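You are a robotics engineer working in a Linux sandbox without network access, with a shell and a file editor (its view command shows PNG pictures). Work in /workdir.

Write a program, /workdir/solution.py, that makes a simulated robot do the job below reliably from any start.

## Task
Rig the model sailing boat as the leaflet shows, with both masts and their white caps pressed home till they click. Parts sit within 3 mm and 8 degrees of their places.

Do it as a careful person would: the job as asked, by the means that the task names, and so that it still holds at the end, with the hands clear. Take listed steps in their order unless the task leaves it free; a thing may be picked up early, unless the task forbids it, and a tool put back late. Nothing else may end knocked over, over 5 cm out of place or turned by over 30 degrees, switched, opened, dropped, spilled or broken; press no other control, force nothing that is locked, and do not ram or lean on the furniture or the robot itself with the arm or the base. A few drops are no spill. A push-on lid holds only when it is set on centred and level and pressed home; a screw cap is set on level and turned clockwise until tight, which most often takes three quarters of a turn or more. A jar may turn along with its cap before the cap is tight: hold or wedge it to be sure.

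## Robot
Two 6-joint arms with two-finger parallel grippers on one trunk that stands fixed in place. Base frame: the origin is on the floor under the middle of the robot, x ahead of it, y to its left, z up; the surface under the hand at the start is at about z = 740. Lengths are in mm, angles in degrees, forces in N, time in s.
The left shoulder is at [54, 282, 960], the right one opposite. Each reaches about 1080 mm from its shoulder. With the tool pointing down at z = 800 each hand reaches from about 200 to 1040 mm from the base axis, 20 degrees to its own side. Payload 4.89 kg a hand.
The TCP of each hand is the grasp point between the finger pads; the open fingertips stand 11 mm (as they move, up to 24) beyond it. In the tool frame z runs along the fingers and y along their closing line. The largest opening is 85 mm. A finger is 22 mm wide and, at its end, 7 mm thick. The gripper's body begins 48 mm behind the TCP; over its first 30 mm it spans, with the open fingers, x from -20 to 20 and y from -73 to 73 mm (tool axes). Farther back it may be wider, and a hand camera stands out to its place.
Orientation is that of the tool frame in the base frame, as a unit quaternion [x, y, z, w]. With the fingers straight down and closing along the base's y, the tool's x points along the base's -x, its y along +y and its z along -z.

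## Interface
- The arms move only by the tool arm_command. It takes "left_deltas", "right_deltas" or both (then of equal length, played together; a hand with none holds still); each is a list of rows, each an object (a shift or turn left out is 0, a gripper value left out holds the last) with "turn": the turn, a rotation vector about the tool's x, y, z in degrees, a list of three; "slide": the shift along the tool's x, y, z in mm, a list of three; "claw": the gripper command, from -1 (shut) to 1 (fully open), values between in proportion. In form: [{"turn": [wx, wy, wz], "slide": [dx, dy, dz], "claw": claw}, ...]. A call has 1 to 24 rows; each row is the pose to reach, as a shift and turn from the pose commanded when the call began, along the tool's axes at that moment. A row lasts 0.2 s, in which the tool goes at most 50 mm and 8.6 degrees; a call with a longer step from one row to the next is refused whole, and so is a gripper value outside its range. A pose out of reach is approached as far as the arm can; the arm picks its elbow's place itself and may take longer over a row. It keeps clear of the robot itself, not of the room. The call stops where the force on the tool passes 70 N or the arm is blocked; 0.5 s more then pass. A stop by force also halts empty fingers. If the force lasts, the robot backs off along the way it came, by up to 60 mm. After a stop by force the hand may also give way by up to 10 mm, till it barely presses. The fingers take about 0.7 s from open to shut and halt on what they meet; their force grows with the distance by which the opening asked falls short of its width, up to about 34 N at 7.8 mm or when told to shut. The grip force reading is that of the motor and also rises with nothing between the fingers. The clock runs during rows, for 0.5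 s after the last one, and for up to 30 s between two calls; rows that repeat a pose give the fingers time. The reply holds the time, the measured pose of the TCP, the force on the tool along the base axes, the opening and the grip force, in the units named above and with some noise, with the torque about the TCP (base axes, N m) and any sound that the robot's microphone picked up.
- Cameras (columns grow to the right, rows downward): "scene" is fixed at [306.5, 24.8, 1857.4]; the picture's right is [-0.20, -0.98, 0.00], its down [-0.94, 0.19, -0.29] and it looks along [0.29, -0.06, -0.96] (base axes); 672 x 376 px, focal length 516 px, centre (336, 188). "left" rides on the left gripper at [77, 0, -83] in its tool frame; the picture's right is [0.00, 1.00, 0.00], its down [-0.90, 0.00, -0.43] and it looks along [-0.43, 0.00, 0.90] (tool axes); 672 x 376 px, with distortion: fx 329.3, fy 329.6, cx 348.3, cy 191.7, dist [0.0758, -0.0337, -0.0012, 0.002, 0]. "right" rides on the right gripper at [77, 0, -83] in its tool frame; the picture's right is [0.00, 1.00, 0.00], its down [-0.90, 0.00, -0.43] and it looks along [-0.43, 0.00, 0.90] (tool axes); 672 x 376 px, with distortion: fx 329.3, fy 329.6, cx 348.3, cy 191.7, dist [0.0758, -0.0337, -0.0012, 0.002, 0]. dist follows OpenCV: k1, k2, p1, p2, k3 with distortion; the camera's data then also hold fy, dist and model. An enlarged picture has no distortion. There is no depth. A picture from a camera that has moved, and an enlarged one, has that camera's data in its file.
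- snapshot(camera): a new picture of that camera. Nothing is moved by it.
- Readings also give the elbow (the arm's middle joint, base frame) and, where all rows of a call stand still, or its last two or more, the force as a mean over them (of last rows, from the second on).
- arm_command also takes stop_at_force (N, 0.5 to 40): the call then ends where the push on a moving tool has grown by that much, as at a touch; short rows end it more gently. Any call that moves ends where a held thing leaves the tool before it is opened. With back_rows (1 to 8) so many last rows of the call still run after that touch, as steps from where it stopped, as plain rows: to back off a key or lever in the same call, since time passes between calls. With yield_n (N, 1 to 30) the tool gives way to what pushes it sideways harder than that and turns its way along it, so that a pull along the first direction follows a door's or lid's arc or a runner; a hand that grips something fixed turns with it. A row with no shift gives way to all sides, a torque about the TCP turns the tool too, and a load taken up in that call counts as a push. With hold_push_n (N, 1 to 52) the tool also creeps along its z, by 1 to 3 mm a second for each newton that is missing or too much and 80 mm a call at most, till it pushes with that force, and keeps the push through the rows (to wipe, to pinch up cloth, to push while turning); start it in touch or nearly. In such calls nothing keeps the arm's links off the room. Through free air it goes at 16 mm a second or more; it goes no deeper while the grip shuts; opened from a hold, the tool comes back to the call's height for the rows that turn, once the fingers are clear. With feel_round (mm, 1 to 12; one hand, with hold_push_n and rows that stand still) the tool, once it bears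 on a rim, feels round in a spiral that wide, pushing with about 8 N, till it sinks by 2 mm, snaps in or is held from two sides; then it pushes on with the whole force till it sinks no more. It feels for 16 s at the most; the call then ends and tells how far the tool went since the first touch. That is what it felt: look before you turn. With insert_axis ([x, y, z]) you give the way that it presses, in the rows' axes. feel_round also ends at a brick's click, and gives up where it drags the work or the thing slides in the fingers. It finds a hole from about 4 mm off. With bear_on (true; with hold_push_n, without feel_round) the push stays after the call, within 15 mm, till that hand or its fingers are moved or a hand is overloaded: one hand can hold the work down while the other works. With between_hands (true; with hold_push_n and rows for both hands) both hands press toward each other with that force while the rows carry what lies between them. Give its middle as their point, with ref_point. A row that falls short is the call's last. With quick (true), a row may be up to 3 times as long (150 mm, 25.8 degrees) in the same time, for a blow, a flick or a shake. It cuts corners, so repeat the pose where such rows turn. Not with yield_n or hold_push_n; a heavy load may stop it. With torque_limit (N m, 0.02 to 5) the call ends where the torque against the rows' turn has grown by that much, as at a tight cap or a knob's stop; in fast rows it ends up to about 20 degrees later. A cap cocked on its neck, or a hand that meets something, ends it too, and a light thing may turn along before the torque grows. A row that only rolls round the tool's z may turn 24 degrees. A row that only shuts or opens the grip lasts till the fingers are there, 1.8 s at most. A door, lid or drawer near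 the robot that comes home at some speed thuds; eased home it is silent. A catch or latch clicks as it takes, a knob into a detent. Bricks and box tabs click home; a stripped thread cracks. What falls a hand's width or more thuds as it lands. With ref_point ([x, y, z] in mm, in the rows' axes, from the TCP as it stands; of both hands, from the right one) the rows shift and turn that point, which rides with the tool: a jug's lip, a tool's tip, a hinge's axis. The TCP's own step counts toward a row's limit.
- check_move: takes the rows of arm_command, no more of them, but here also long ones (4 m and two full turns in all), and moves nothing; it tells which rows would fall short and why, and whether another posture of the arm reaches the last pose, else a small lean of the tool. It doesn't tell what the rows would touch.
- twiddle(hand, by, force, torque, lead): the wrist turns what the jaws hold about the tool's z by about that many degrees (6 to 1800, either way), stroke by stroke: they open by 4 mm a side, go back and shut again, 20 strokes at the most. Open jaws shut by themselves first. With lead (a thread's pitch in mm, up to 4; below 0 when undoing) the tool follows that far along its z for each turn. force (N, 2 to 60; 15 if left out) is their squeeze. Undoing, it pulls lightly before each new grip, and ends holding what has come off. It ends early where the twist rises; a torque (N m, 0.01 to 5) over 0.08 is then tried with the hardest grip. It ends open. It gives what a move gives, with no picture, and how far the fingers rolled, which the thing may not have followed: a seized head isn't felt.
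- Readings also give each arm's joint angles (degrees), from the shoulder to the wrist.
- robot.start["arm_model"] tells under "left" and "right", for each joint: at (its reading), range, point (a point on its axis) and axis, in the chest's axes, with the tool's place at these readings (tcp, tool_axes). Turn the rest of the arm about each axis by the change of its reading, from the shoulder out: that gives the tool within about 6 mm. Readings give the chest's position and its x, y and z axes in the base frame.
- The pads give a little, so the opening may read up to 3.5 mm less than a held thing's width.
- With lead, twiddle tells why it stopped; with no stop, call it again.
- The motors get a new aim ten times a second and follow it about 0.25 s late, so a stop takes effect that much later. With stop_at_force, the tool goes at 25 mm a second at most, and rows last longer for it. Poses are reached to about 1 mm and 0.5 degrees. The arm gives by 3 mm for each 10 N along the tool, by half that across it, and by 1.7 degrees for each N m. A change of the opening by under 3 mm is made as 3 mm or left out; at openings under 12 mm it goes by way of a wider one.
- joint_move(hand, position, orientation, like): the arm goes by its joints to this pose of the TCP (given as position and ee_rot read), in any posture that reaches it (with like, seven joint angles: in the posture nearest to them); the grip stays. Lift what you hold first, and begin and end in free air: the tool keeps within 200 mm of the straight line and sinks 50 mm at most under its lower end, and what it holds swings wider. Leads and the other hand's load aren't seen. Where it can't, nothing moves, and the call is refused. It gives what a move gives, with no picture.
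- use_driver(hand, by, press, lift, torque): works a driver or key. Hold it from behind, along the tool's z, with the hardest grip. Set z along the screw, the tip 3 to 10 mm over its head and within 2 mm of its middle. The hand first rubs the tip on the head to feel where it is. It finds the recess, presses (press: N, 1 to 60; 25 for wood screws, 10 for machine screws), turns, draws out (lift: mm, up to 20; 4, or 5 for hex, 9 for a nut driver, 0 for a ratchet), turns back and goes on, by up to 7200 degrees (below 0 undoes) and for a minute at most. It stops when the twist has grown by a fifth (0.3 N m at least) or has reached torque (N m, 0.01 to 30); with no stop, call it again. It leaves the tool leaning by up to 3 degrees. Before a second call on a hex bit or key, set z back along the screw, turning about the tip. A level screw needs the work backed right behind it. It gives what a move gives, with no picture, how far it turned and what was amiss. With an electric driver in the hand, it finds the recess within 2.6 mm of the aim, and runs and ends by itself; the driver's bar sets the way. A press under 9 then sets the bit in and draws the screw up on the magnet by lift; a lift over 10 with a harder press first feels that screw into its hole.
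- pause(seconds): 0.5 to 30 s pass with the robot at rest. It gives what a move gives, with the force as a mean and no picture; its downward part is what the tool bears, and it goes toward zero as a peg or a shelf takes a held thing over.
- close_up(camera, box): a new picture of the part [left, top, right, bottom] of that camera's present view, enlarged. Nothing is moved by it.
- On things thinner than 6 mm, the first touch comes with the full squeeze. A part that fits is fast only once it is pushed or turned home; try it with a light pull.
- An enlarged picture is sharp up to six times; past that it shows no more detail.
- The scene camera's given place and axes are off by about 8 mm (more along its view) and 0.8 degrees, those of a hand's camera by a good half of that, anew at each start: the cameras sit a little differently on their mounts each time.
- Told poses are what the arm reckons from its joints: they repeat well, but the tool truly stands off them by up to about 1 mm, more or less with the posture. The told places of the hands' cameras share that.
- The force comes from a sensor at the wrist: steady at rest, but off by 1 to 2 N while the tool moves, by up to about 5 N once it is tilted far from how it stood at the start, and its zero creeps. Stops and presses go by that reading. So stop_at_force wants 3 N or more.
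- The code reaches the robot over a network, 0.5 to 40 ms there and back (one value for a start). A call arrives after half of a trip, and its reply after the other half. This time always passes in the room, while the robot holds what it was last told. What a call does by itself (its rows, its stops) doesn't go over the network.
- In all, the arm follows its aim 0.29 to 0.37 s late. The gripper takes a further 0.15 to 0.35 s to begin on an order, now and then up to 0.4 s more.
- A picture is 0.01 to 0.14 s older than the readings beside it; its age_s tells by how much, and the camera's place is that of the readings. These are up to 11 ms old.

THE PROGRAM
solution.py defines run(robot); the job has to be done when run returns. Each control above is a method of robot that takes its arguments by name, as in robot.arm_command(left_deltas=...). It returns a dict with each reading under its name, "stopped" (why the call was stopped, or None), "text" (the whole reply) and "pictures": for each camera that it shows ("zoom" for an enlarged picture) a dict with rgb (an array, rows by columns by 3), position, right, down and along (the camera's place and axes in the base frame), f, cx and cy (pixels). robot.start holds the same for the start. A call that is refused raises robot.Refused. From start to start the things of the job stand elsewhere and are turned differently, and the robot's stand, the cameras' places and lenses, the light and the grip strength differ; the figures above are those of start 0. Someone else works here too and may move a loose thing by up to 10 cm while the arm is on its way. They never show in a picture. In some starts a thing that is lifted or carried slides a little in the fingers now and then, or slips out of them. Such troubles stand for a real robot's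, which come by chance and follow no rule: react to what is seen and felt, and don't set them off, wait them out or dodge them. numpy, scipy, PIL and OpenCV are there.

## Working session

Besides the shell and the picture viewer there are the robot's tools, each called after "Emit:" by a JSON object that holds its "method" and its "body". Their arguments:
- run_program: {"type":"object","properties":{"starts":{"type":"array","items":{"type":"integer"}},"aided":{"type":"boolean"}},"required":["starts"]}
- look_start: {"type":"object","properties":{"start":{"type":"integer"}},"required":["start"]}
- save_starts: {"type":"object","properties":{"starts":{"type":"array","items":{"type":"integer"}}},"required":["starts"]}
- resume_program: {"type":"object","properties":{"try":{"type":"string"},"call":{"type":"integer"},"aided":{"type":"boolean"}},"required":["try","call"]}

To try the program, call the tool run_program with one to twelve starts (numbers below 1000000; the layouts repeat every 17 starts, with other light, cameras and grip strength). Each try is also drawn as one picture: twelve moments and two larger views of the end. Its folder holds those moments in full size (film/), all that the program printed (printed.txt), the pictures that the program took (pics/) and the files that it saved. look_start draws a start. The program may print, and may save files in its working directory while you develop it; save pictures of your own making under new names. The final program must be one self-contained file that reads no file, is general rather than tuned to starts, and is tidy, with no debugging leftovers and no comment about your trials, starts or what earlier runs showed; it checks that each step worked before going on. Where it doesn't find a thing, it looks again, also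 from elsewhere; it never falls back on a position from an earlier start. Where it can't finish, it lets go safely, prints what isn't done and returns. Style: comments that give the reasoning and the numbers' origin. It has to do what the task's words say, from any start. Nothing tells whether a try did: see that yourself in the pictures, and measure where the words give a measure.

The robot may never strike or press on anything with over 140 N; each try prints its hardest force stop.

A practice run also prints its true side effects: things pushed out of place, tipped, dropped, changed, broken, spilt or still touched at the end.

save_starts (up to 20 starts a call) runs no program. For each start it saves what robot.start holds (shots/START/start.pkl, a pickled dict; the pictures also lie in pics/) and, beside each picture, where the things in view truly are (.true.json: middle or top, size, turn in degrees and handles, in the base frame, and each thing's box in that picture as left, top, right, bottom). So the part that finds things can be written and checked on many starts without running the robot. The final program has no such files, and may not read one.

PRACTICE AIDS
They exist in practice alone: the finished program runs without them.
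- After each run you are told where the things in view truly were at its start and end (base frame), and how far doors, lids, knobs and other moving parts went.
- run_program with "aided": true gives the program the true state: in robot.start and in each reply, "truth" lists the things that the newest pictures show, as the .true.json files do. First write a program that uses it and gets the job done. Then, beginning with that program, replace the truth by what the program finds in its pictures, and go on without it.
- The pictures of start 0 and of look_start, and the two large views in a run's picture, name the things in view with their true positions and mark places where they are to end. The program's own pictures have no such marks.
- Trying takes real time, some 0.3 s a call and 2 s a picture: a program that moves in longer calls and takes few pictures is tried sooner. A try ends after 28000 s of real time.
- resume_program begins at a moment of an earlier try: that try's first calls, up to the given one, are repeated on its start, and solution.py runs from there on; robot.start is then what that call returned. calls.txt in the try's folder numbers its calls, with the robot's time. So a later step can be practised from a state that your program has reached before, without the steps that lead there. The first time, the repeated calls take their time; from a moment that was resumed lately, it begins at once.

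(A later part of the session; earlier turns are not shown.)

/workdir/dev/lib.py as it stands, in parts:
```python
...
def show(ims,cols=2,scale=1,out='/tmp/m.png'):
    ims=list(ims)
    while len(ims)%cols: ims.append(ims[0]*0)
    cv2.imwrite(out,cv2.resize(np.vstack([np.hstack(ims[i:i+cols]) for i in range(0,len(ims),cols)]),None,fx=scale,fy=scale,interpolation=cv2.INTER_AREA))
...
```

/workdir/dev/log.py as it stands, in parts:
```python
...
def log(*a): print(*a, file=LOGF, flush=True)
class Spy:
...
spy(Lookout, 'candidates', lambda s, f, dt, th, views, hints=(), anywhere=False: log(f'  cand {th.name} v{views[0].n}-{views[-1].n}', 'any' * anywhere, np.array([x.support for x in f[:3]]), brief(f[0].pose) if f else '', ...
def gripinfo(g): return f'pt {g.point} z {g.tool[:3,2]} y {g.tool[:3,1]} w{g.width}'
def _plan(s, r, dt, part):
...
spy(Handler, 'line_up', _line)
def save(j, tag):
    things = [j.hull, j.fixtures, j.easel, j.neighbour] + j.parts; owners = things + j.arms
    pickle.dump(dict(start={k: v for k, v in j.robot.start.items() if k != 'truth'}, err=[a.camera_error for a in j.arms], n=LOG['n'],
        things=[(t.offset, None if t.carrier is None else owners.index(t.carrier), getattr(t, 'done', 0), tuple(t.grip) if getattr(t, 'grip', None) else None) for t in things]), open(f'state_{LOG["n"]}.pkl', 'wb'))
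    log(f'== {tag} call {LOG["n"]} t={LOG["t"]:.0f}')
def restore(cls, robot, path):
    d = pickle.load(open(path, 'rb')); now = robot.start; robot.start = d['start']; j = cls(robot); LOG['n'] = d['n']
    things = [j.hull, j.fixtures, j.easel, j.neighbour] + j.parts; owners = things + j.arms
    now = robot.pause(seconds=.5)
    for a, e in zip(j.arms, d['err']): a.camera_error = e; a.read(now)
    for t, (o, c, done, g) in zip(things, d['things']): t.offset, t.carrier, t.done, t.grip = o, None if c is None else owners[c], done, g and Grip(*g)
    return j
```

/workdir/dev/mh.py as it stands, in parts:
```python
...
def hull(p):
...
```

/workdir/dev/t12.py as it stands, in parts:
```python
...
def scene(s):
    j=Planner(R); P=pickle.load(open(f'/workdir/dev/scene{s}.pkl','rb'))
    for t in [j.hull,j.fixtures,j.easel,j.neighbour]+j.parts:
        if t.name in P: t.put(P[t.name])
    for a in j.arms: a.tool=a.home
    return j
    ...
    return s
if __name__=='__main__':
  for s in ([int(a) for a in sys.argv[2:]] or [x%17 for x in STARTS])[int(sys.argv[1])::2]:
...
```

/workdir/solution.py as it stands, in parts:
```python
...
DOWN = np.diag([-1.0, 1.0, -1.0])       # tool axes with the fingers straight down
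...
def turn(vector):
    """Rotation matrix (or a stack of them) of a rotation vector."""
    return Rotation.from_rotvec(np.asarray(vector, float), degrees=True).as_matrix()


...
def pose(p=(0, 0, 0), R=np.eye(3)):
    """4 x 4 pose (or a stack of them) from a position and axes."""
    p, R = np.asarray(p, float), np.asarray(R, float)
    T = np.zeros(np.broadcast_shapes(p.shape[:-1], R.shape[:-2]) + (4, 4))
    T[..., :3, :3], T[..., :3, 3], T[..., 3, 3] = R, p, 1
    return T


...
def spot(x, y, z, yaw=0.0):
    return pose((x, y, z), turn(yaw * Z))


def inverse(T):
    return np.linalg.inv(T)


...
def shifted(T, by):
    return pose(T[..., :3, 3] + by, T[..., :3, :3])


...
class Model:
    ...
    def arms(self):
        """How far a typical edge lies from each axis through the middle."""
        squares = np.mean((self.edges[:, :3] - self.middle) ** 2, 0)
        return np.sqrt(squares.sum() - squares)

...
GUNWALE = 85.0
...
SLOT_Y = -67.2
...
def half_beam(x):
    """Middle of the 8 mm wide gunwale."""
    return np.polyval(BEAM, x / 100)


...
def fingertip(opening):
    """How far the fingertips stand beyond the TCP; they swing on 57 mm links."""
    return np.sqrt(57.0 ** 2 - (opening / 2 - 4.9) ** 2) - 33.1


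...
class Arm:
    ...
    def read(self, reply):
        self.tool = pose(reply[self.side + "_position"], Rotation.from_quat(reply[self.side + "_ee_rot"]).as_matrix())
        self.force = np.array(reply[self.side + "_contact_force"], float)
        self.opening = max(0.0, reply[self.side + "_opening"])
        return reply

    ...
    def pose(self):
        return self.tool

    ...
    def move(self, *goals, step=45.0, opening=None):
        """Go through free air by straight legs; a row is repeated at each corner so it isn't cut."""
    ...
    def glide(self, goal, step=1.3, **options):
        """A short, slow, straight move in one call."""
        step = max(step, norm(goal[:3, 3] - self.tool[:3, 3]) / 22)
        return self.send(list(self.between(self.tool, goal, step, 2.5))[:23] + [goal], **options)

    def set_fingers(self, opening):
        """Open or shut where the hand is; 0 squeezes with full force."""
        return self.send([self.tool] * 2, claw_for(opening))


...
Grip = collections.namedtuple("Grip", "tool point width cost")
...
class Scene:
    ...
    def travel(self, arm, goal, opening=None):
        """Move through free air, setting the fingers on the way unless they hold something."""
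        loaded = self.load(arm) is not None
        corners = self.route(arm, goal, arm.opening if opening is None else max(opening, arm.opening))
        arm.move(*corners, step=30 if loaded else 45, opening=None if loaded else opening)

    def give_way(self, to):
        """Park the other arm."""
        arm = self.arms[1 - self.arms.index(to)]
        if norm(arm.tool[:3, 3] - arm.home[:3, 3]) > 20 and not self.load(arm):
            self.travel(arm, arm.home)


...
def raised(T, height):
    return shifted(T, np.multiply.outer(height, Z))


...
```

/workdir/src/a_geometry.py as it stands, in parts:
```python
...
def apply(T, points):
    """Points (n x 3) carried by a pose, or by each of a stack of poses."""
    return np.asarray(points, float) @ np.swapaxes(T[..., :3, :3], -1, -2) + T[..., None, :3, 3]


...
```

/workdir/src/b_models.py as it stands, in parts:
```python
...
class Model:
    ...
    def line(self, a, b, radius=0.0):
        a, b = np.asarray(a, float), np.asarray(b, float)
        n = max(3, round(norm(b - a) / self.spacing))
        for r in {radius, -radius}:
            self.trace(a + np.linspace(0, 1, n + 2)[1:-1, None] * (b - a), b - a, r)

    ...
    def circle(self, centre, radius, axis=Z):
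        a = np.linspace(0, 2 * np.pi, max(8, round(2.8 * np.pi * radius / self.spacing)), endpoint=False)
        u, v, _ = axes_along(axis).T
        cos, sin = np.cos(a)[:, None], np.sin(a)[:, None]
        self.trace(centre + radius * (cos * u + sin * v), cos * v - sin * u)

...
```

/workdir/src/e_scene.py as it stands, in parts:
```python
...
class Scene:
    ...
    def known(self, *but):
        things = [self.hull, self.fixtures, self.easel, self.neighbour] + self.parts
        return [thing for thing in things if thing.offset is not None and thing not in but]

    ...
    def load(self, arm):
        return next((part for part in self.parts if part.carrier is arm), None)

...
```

```bash
cd /workdir/dev && export OMP_NUM_THREADS=1 && (timeout 560 python3 t12.py 0 > /tmp/a0.txt 2>&1 &) ; timeout 560 python3 t12.py 1 > /tmp/a1.txt 2>&1; sleep 10; cat /tmp/a0.txt /tmp/a1.txt
```

```text
0 namerd 13 r14/21 x44 bite13 lean15 h6.3 (15s) | forweg 48 r16>AIR63,42>l/0 (59s) | oranrt 92 l14>AIR97,68>r/0 (27s) | yellrt 29 l15/15 | mainsail FAIL (8s) | foreil 0 r2/0 z122 | mainap 68 r1>AIR89,91>l/0 (12s) | foreap 1 r0/0
2 namerd 13 r18/21 x44 bite13 lean15 h6.3 (9s) | oranrt 26 l2/0 | mainsail FAIL | foreil 0 r2/0 z122 | mainap 1 r1/0 | foreap 1 r5/0
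4 namerd 13 r15/21 x44 bite13 lean15 h6.3 (11s) | orange thwart FAIL | yellrt 24 l16/15 | mainsail FAIL | foresail FAIL | mainap 1 r0/0 | foreap 1 r0/0
7 namerd 13 r15/21 x44 bite13 lean15 h6.3 (10s) | oranrt 28 r1/0 | mainil 52 r16>AIR59,62>l/15 z152 | foreil 49 r32>AIR43,30>l/15 z122 | mainap 8 r14/15 | foreap 14 r5/0
10 namerd 13 l15/21 x44 bite13 lean15 h6.3 (17s) | oranrt 82 l3>TAB0,0>l/0 (42s) | mainil 33 l45/60 z20 | foreil 0 l2/0 z122 | mainap 1 l1/0 | foreap 1 l2/0
12 namerd 13 r15/21 x44 bite13 lean15 h6.3 (9s) | orange thwart FAIL | mainsail FAIL | foreil 45 r46/45 z20 | mainap 1 l1/0
1 name board FAIL | oranrt 83 l4>TAB0,0>r/0 (23s) | steear 68 l13>AIR35,25>r/45 | mainil 58 r0>AIR51,40>l/45 z45 (8s) | foreil 68 r36>AIR66,72>l/15 z122 (12s) | mainap 39 l11/75 (23s) | foreap 6 l14/15
3 namerd 13 r15/21 x-44 bite13 lean15 h6.3 (15s) | oranrt 30 l3/0 | green thwart FAIL | pole 1 27 r21/21 | pole 2 31 r23/21 | pole 3 32 r22/21 | mainil 46 r47/45 z152 (15s) | foresail FAIL (14s) | mainsail's cap FAIL | foreap 11 r11/15
5 namerd 13 r15/21 x44 bite13 lean15 h6.3 (14s) | aft keg FAIL (11s) | orange thwart FAIL | yellrt 33 l16/15 | mainil 0 r2/0 z152 | foreil 0 r2/0 z122 | mainap 1 r1/0 | foreap 36 r24/30 (52s)
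8 namerd 13 r15/21 x44 bite13 lean15 h6.3 (18s) | forweg 47 r10>AIR51,54>l/0 (52s) | oranrt 25 l1/0 | yellrt 26 l16/15 | mainil 70 r30>AIR46,45>l/0 z152 | foresail FAIL | mainap 1 r1/0 | foresail's cap FAIL
11 name board FAIL (24s) | oranrt 44 r0/0 (26s) | greert 24 l17/15 | steear 51 l31>AIR16,32>r/15 (13s) | mainil 3 l13/15 z152 | foresail FAIL | mainap 10 l12/15 | foreap 8 l14/15
14 namerd 12 r14/21 x44 bite13 lean15 h6.3 (12s) | mainsail FAIL | foresail FAIL | mainap 69 l9>AIR82,83>r/0 (9s) | foreap 1 r2/0
```

```bash
cd /workdir/dev && cat > top.py <<'E'
from t12 import *
def top(j,label=''):
    im=np.full((420,640,3),255,np.uint8); px=lambda P:np.column_stack([320-P[:,1]*.45,420-(P[:,0]-200)*.45]).round().astype(int)
    for t in j.known():
        c=(180,180,180) if t in(j.easel,j.neighbour) else (100,160,200) if t is j.fixtures else (0,90,150) if t is j.hull else (0,0,255) if 'cap' in t.name else (0,150,0) if 'keg' in t.name else (200,0,0)
        for u in px(apply(t.pose,t.model.skin)): cv2.circle(im,tuple(u),0,c,-1)
        if 'cap' in t.name or 'keg' in t.name:
            a=px(apply(t.pose,[0*Z,50*Z])); cv2.line(im,tuple(a[0]),tuple(a[1]),c,1); cv2.putText(im,t.name[0],tuple(a[0]+6),0,.4,c)
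    cv2.putText(im,label,(5,20),0,.6,(0,0,0)); return im
if __name__=='__main__': show([top(scene(int(s)),s) for s in sys.argv[1:]],2)
E
python3 top.py 1 11 3 5 8 14; python3 - <<'E'
import pickle
print([pickle.load(open(f'/workdir/shots/{s}/start.pkl','rb'))['chest position'] for s in (0,1,3,10,11)])
E
```

```text
[[0.1, 0.1, 959.9], [-0.2, -0.0, 960.0], [-0.0, 0.1, 960.0], [0.0, 0.2, 959.9], [0.1, -0.0, 960.0]]
```

View /tmp/m.png

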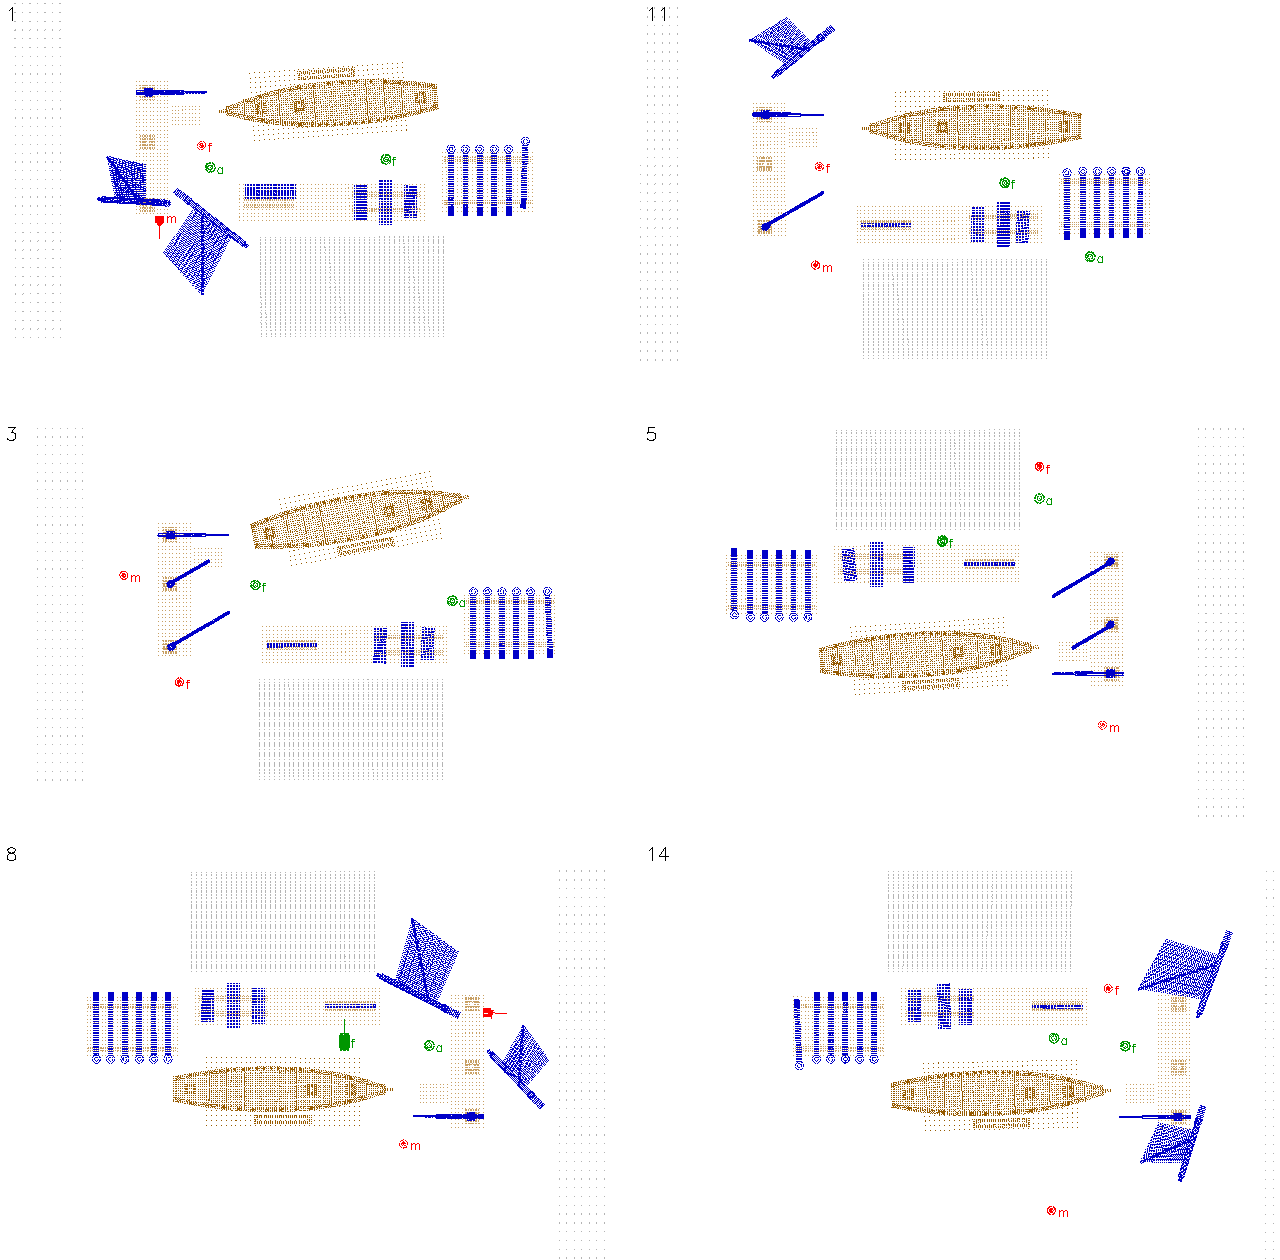

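```bash
cd /workdir && python3 - <<'E'
s=open('dev/log.py').read()
a=s.index('def gripinfo'); b=s.index('def save(')
open('dev/log_handling.txt','w').write(s[a:b])
s=s[:a]+s[b:]
s=s.replace("getattr(t, 'done', 0), tuple","(getattr(t, 'done', 0), getattr(t, 'clicked', 0)), tuple").replace("t.offset, t.carrier, t.done, t.grip = o, None if c is None else owners[c], done, g and Grip(*g)","t.offset, t.carrier, (t.done, t.clicked), t.grip = o, None if c is None else owners[c], done if isinstance(done, tuple) else (done, False), g and Grip(*g)")
open('dev/log.py','w').write(s)
E
cat > dev/run2.py <<'E'
def run(robot):
    j=restore(Planner,Spy(robot),'/workdir/runs/015_start17/state_74.pkl')
    a=j.arms[1]; j.give_way(a)
    for x,tilt,o in ((47.5,0,6),(47.5,0,13),(47.5,4,13),(0,0,13),(0,4,13),(0,8,13),(0,12,13),(0,20,0),(100,0,6)):
        y=SLOT_Y if x<90 else -half_beam(x)-4-17.5
        T=j.hull.pose@spot(x,y,24)@pose(R=turn(tilt*X))@pose((0,0,23.6),DOWN)
        j.travel(a,raised(T,75),o); a.glide(raised(T,38),4); a.glide(raised(T,10),stop_at_force=4)
        log('tip in hull',x,tilt,apply(inverse(j.hull.pose)@a.tool,[fingertip(o)*Z]),a.opening); a.move(raised(T,75),step=15)
    T=j.hull.pose@spot(-18,-half_beam(-18),GUNWALE-8)@pose((0,0,23.6),DOWN)
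    j.travel(a,raised(T,75),20); a.glide(raised(T,20),4); a.glide(T,stop_at_force=8); r=a.set_fingers(0); log(r['text']); log(r.keys())
    for k in range(5):
        a.glide(shifted(a.tool,-20*X),4,stop_at_force=30); log(a.force)
    a.set_fingers(20); a.move(raised(a.tool,75),step=15)
E
cat src/*.py dev/log.py dev/run2.py > solution.py; sed -n 70,78p runs/015_start17/calls.txt | cut -c1-100
```

```text
70 150.6 s close_up
71 155.3 s arm_command
72 155.3 s close_up
73 157.9 s arm_command
74 157.9 s close_up
75 164.3 s arm_command
76 166.6 s arm_command
77 170.4 s arm_command
78 173.3 s arm_command
```

Emit:
{"method": "resume_program", "body": {"try": "015_start17", "call": 74}}

```text
start 17: the program ran to its end; ended at 276 s after 50 calls; force stops 0; side effects: none; picture: runs/016_start17/film.png
truly, at the start (base frame, mm): model boat hull middle [575.0, -16.0, 790.0], turned -90.0 degrees; hiking pole middle [716.0, 400.0, 763.0], turned -90.0 degrees; hiking pole middle [716.0, 368.0, 763.0], turned -90.0 degrees; hiking pole middle [716.0, 336.0, 763.0], turned -90.0 degrees; hiking pole middle [716.0, 304.0, 763.0], turned -90.0 degrees; hiking pole middle [716.0, 272.0, 763.0], turned -90.0 degrees; hiking pole middle [716.0, 240.0, 763.0], turned -90.0 degrees; thwart middle [763.0, 146.0, 761.0], turned -85.0 degrees; thwart middle [765.0, 95.0, 761.0], turned -90.0 degrees; thwart middle [762.0, 47.0, 761.0], turned -91.0 degrees; water keg middle [693.0, -142.0, 751.0], turned 88.0 degrees; water keg middle [726.0, -213.0, 766.0], turned 154.0 degrees; name board middle [765.0, -165.0, 764.0], turned -90.0 degrees; steering oar middle [520.0, -384.0, 782.0], turned -90.0 degrees; mainsail middle [777.0, -371.0, 750.0], turned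 179.0 degrees; foresail middle [606.0, -395.0, 837.0], turned -90.0 degrees
truly, at the end (base frame, mm): model boat hull middle [478.0, -16.0, 790.0], turned -90.0 degrees; hiking pole middle [716.0, 400.0, 763.0], turned -90.0 degrees; hiking pole middle [716.0, 368.0, 763.0], turned -90.0 degrees; hiking pole middle [716.0, 336.0, 763.0], turned -90.0 degrees; hiking pole middle [716.0, 304.0, 763.0], turned -90.0 degrees; hiking pole middle [716.0, 272.0, 763.0], turned -90.0 degrees; hiking pole middle [716.0, 240.0, 763.0], turned -90.0 degrees; thwart middle [763.0, 146.0, 761.0], turned -85.0 degrees; thwart middle [765.0, 95.0, 761.0], turned -90.0 degrees; thwart middle [762.0, 47.0, 761.0], turned -91.0 degrees; water keg middle [693.0, -142.0, 751.0], turned 88.0 degrees; water keg middle [726.0, -213.0, 766.0], turned 154.0 degrees; name board middle [765.0, -165.0, 764.0], turned -90.0 degrees; steering oar middle [520.0, -384.0, 782.0], turned -90.0 degrees; mainsail middle [777.0, -371.0, 750.0], turned 179.0 degrees; foresail middle [606.0, -395.0, 837.0], turned -90.0 degrees
```

```bash
cd /workdir && grep -v '^   #' runs/016_start17/log.txt | cut -c1-400; grep '^   #' runs/016_start17/log.txt | tail -6 | cut -c1-200
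```

```text
tip in hull 47.5 0 [[ 47.6  -66.51  46.04]] 5.9
tip in hull 47.5 0 [[ 47.32 -68.86  56.74]] 12.8
tip in hull 47.5 4 [[ 47.07 -67.33  44.6 ]] 13.1
tip in hull 0 0 [[ -0.12 -69.56  61.69]] 12.4
tip in hull 0 4 [[ -0.51 -67.34  59.85]] 13.1
tip in hull 0 8 [[ -0.08 -67.2   56.53]] 13.1
tip in hull 0 12 [[  0.49 -66.74  53.21]] 13.1
tip in hull 0 20 [[  0.05 -67.26  33.79]] 0.0
tip in hull 100 0 [[ 99.78 -58.23  46.39]] 5.9
time_s: 262.4
left_position: [380.2, 559.6, 1150.6]
left_ee_rot: [-0.173, 0.985, 0.003, 0.002]
left_contact_force: [0.3, -0.7, 0.1]
left_mean force: [0.3, -0.59, 0.1]
left_ft_torque: [0.11, 0.04, -0.01]
left_opening: 60.5
left_finger_force: 0.0
left_joint angles: [-46.0, -23.4, 0.0, 107.2, 84.2, 90.1, -26.1]
left_elbow: [-52.0, 293.9, 1349.9]
right_position: [535.9, 4.6, 840.9]
right_ee_rot: [0.706, 0.708, 0.0, 0.002]
right_contact_force: [2.5, 0.1, 0.6]
right_mean force: [1.26, 0.2, 0.67]
right_ft_torque: [0.0, -0.12, 0.14]
right_opening: 8.5
right_finger_force: 31.6
right_joint angles: [29.7, 30.5, 0.0, 97.8, 128.4, 90.3, 119.5]
right_elbow: [244.0, -307.1, 1325.9]
right joints allow a turn about the tool's z of: [50.0, -290.0]
chest position: [-0.1, 0.1, 960.0]
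chest axes: [[1.0, 0.0, 0.0], [0.0, 1.0, 0.0], [0.0, 0.0, 1.0]]
dict_keys(['stopped', 'text', 'time_s', 'left_position', 'left_ee_rot', 'left_contact_force', 'left_mean force', 'left_ft_torque', 'left_opening', 'left_finger_force', 'left_joint angles', 'left_elbow', 'right_position', 'right_ee_rot', 'right_contact_force', 'right_mean force', 'right_ft_torque', 'right_opening', 'right_finger_force', 'right_joint angles', 'right_elbow', "right joints allow a tur
[6.  0.4 0.4]
[ 6.2 -0.5  0.8]
[ 5.2 -1.1  0.2]
[ 6.2 -0.2  0.4]
[5.6 0.  0.2]
   #116 {'stop_at_force': 8} [535.4, 4.6, 840.7] F[-0.2, 0.1, 0.3] o20.0 
   #118 {'stop_at_force': 30} [516.2, 4.2, 840.9] F[6.0, 0.4, 0.4] o8.5 
   #119 {'stop_at_force': 30} [496.8, 4.2, 841.2] F[6.2, -0.5, 0.8] o8.5 
   #120 {'stop_at_force': 30} [476.6, 4.5, 841.2] F[5.2, -1.1, 0.2] o8.5 
   #121 {'stop_at_force': 30} [456.7, 4.6, 841.6] F[6.2, -0.2, 0.4] o8.5 
   #122 {'stop_at_force': 30} [436.8, 4.8, 841.9] F[5.6, 0.0, 0.2] o8.5 
```

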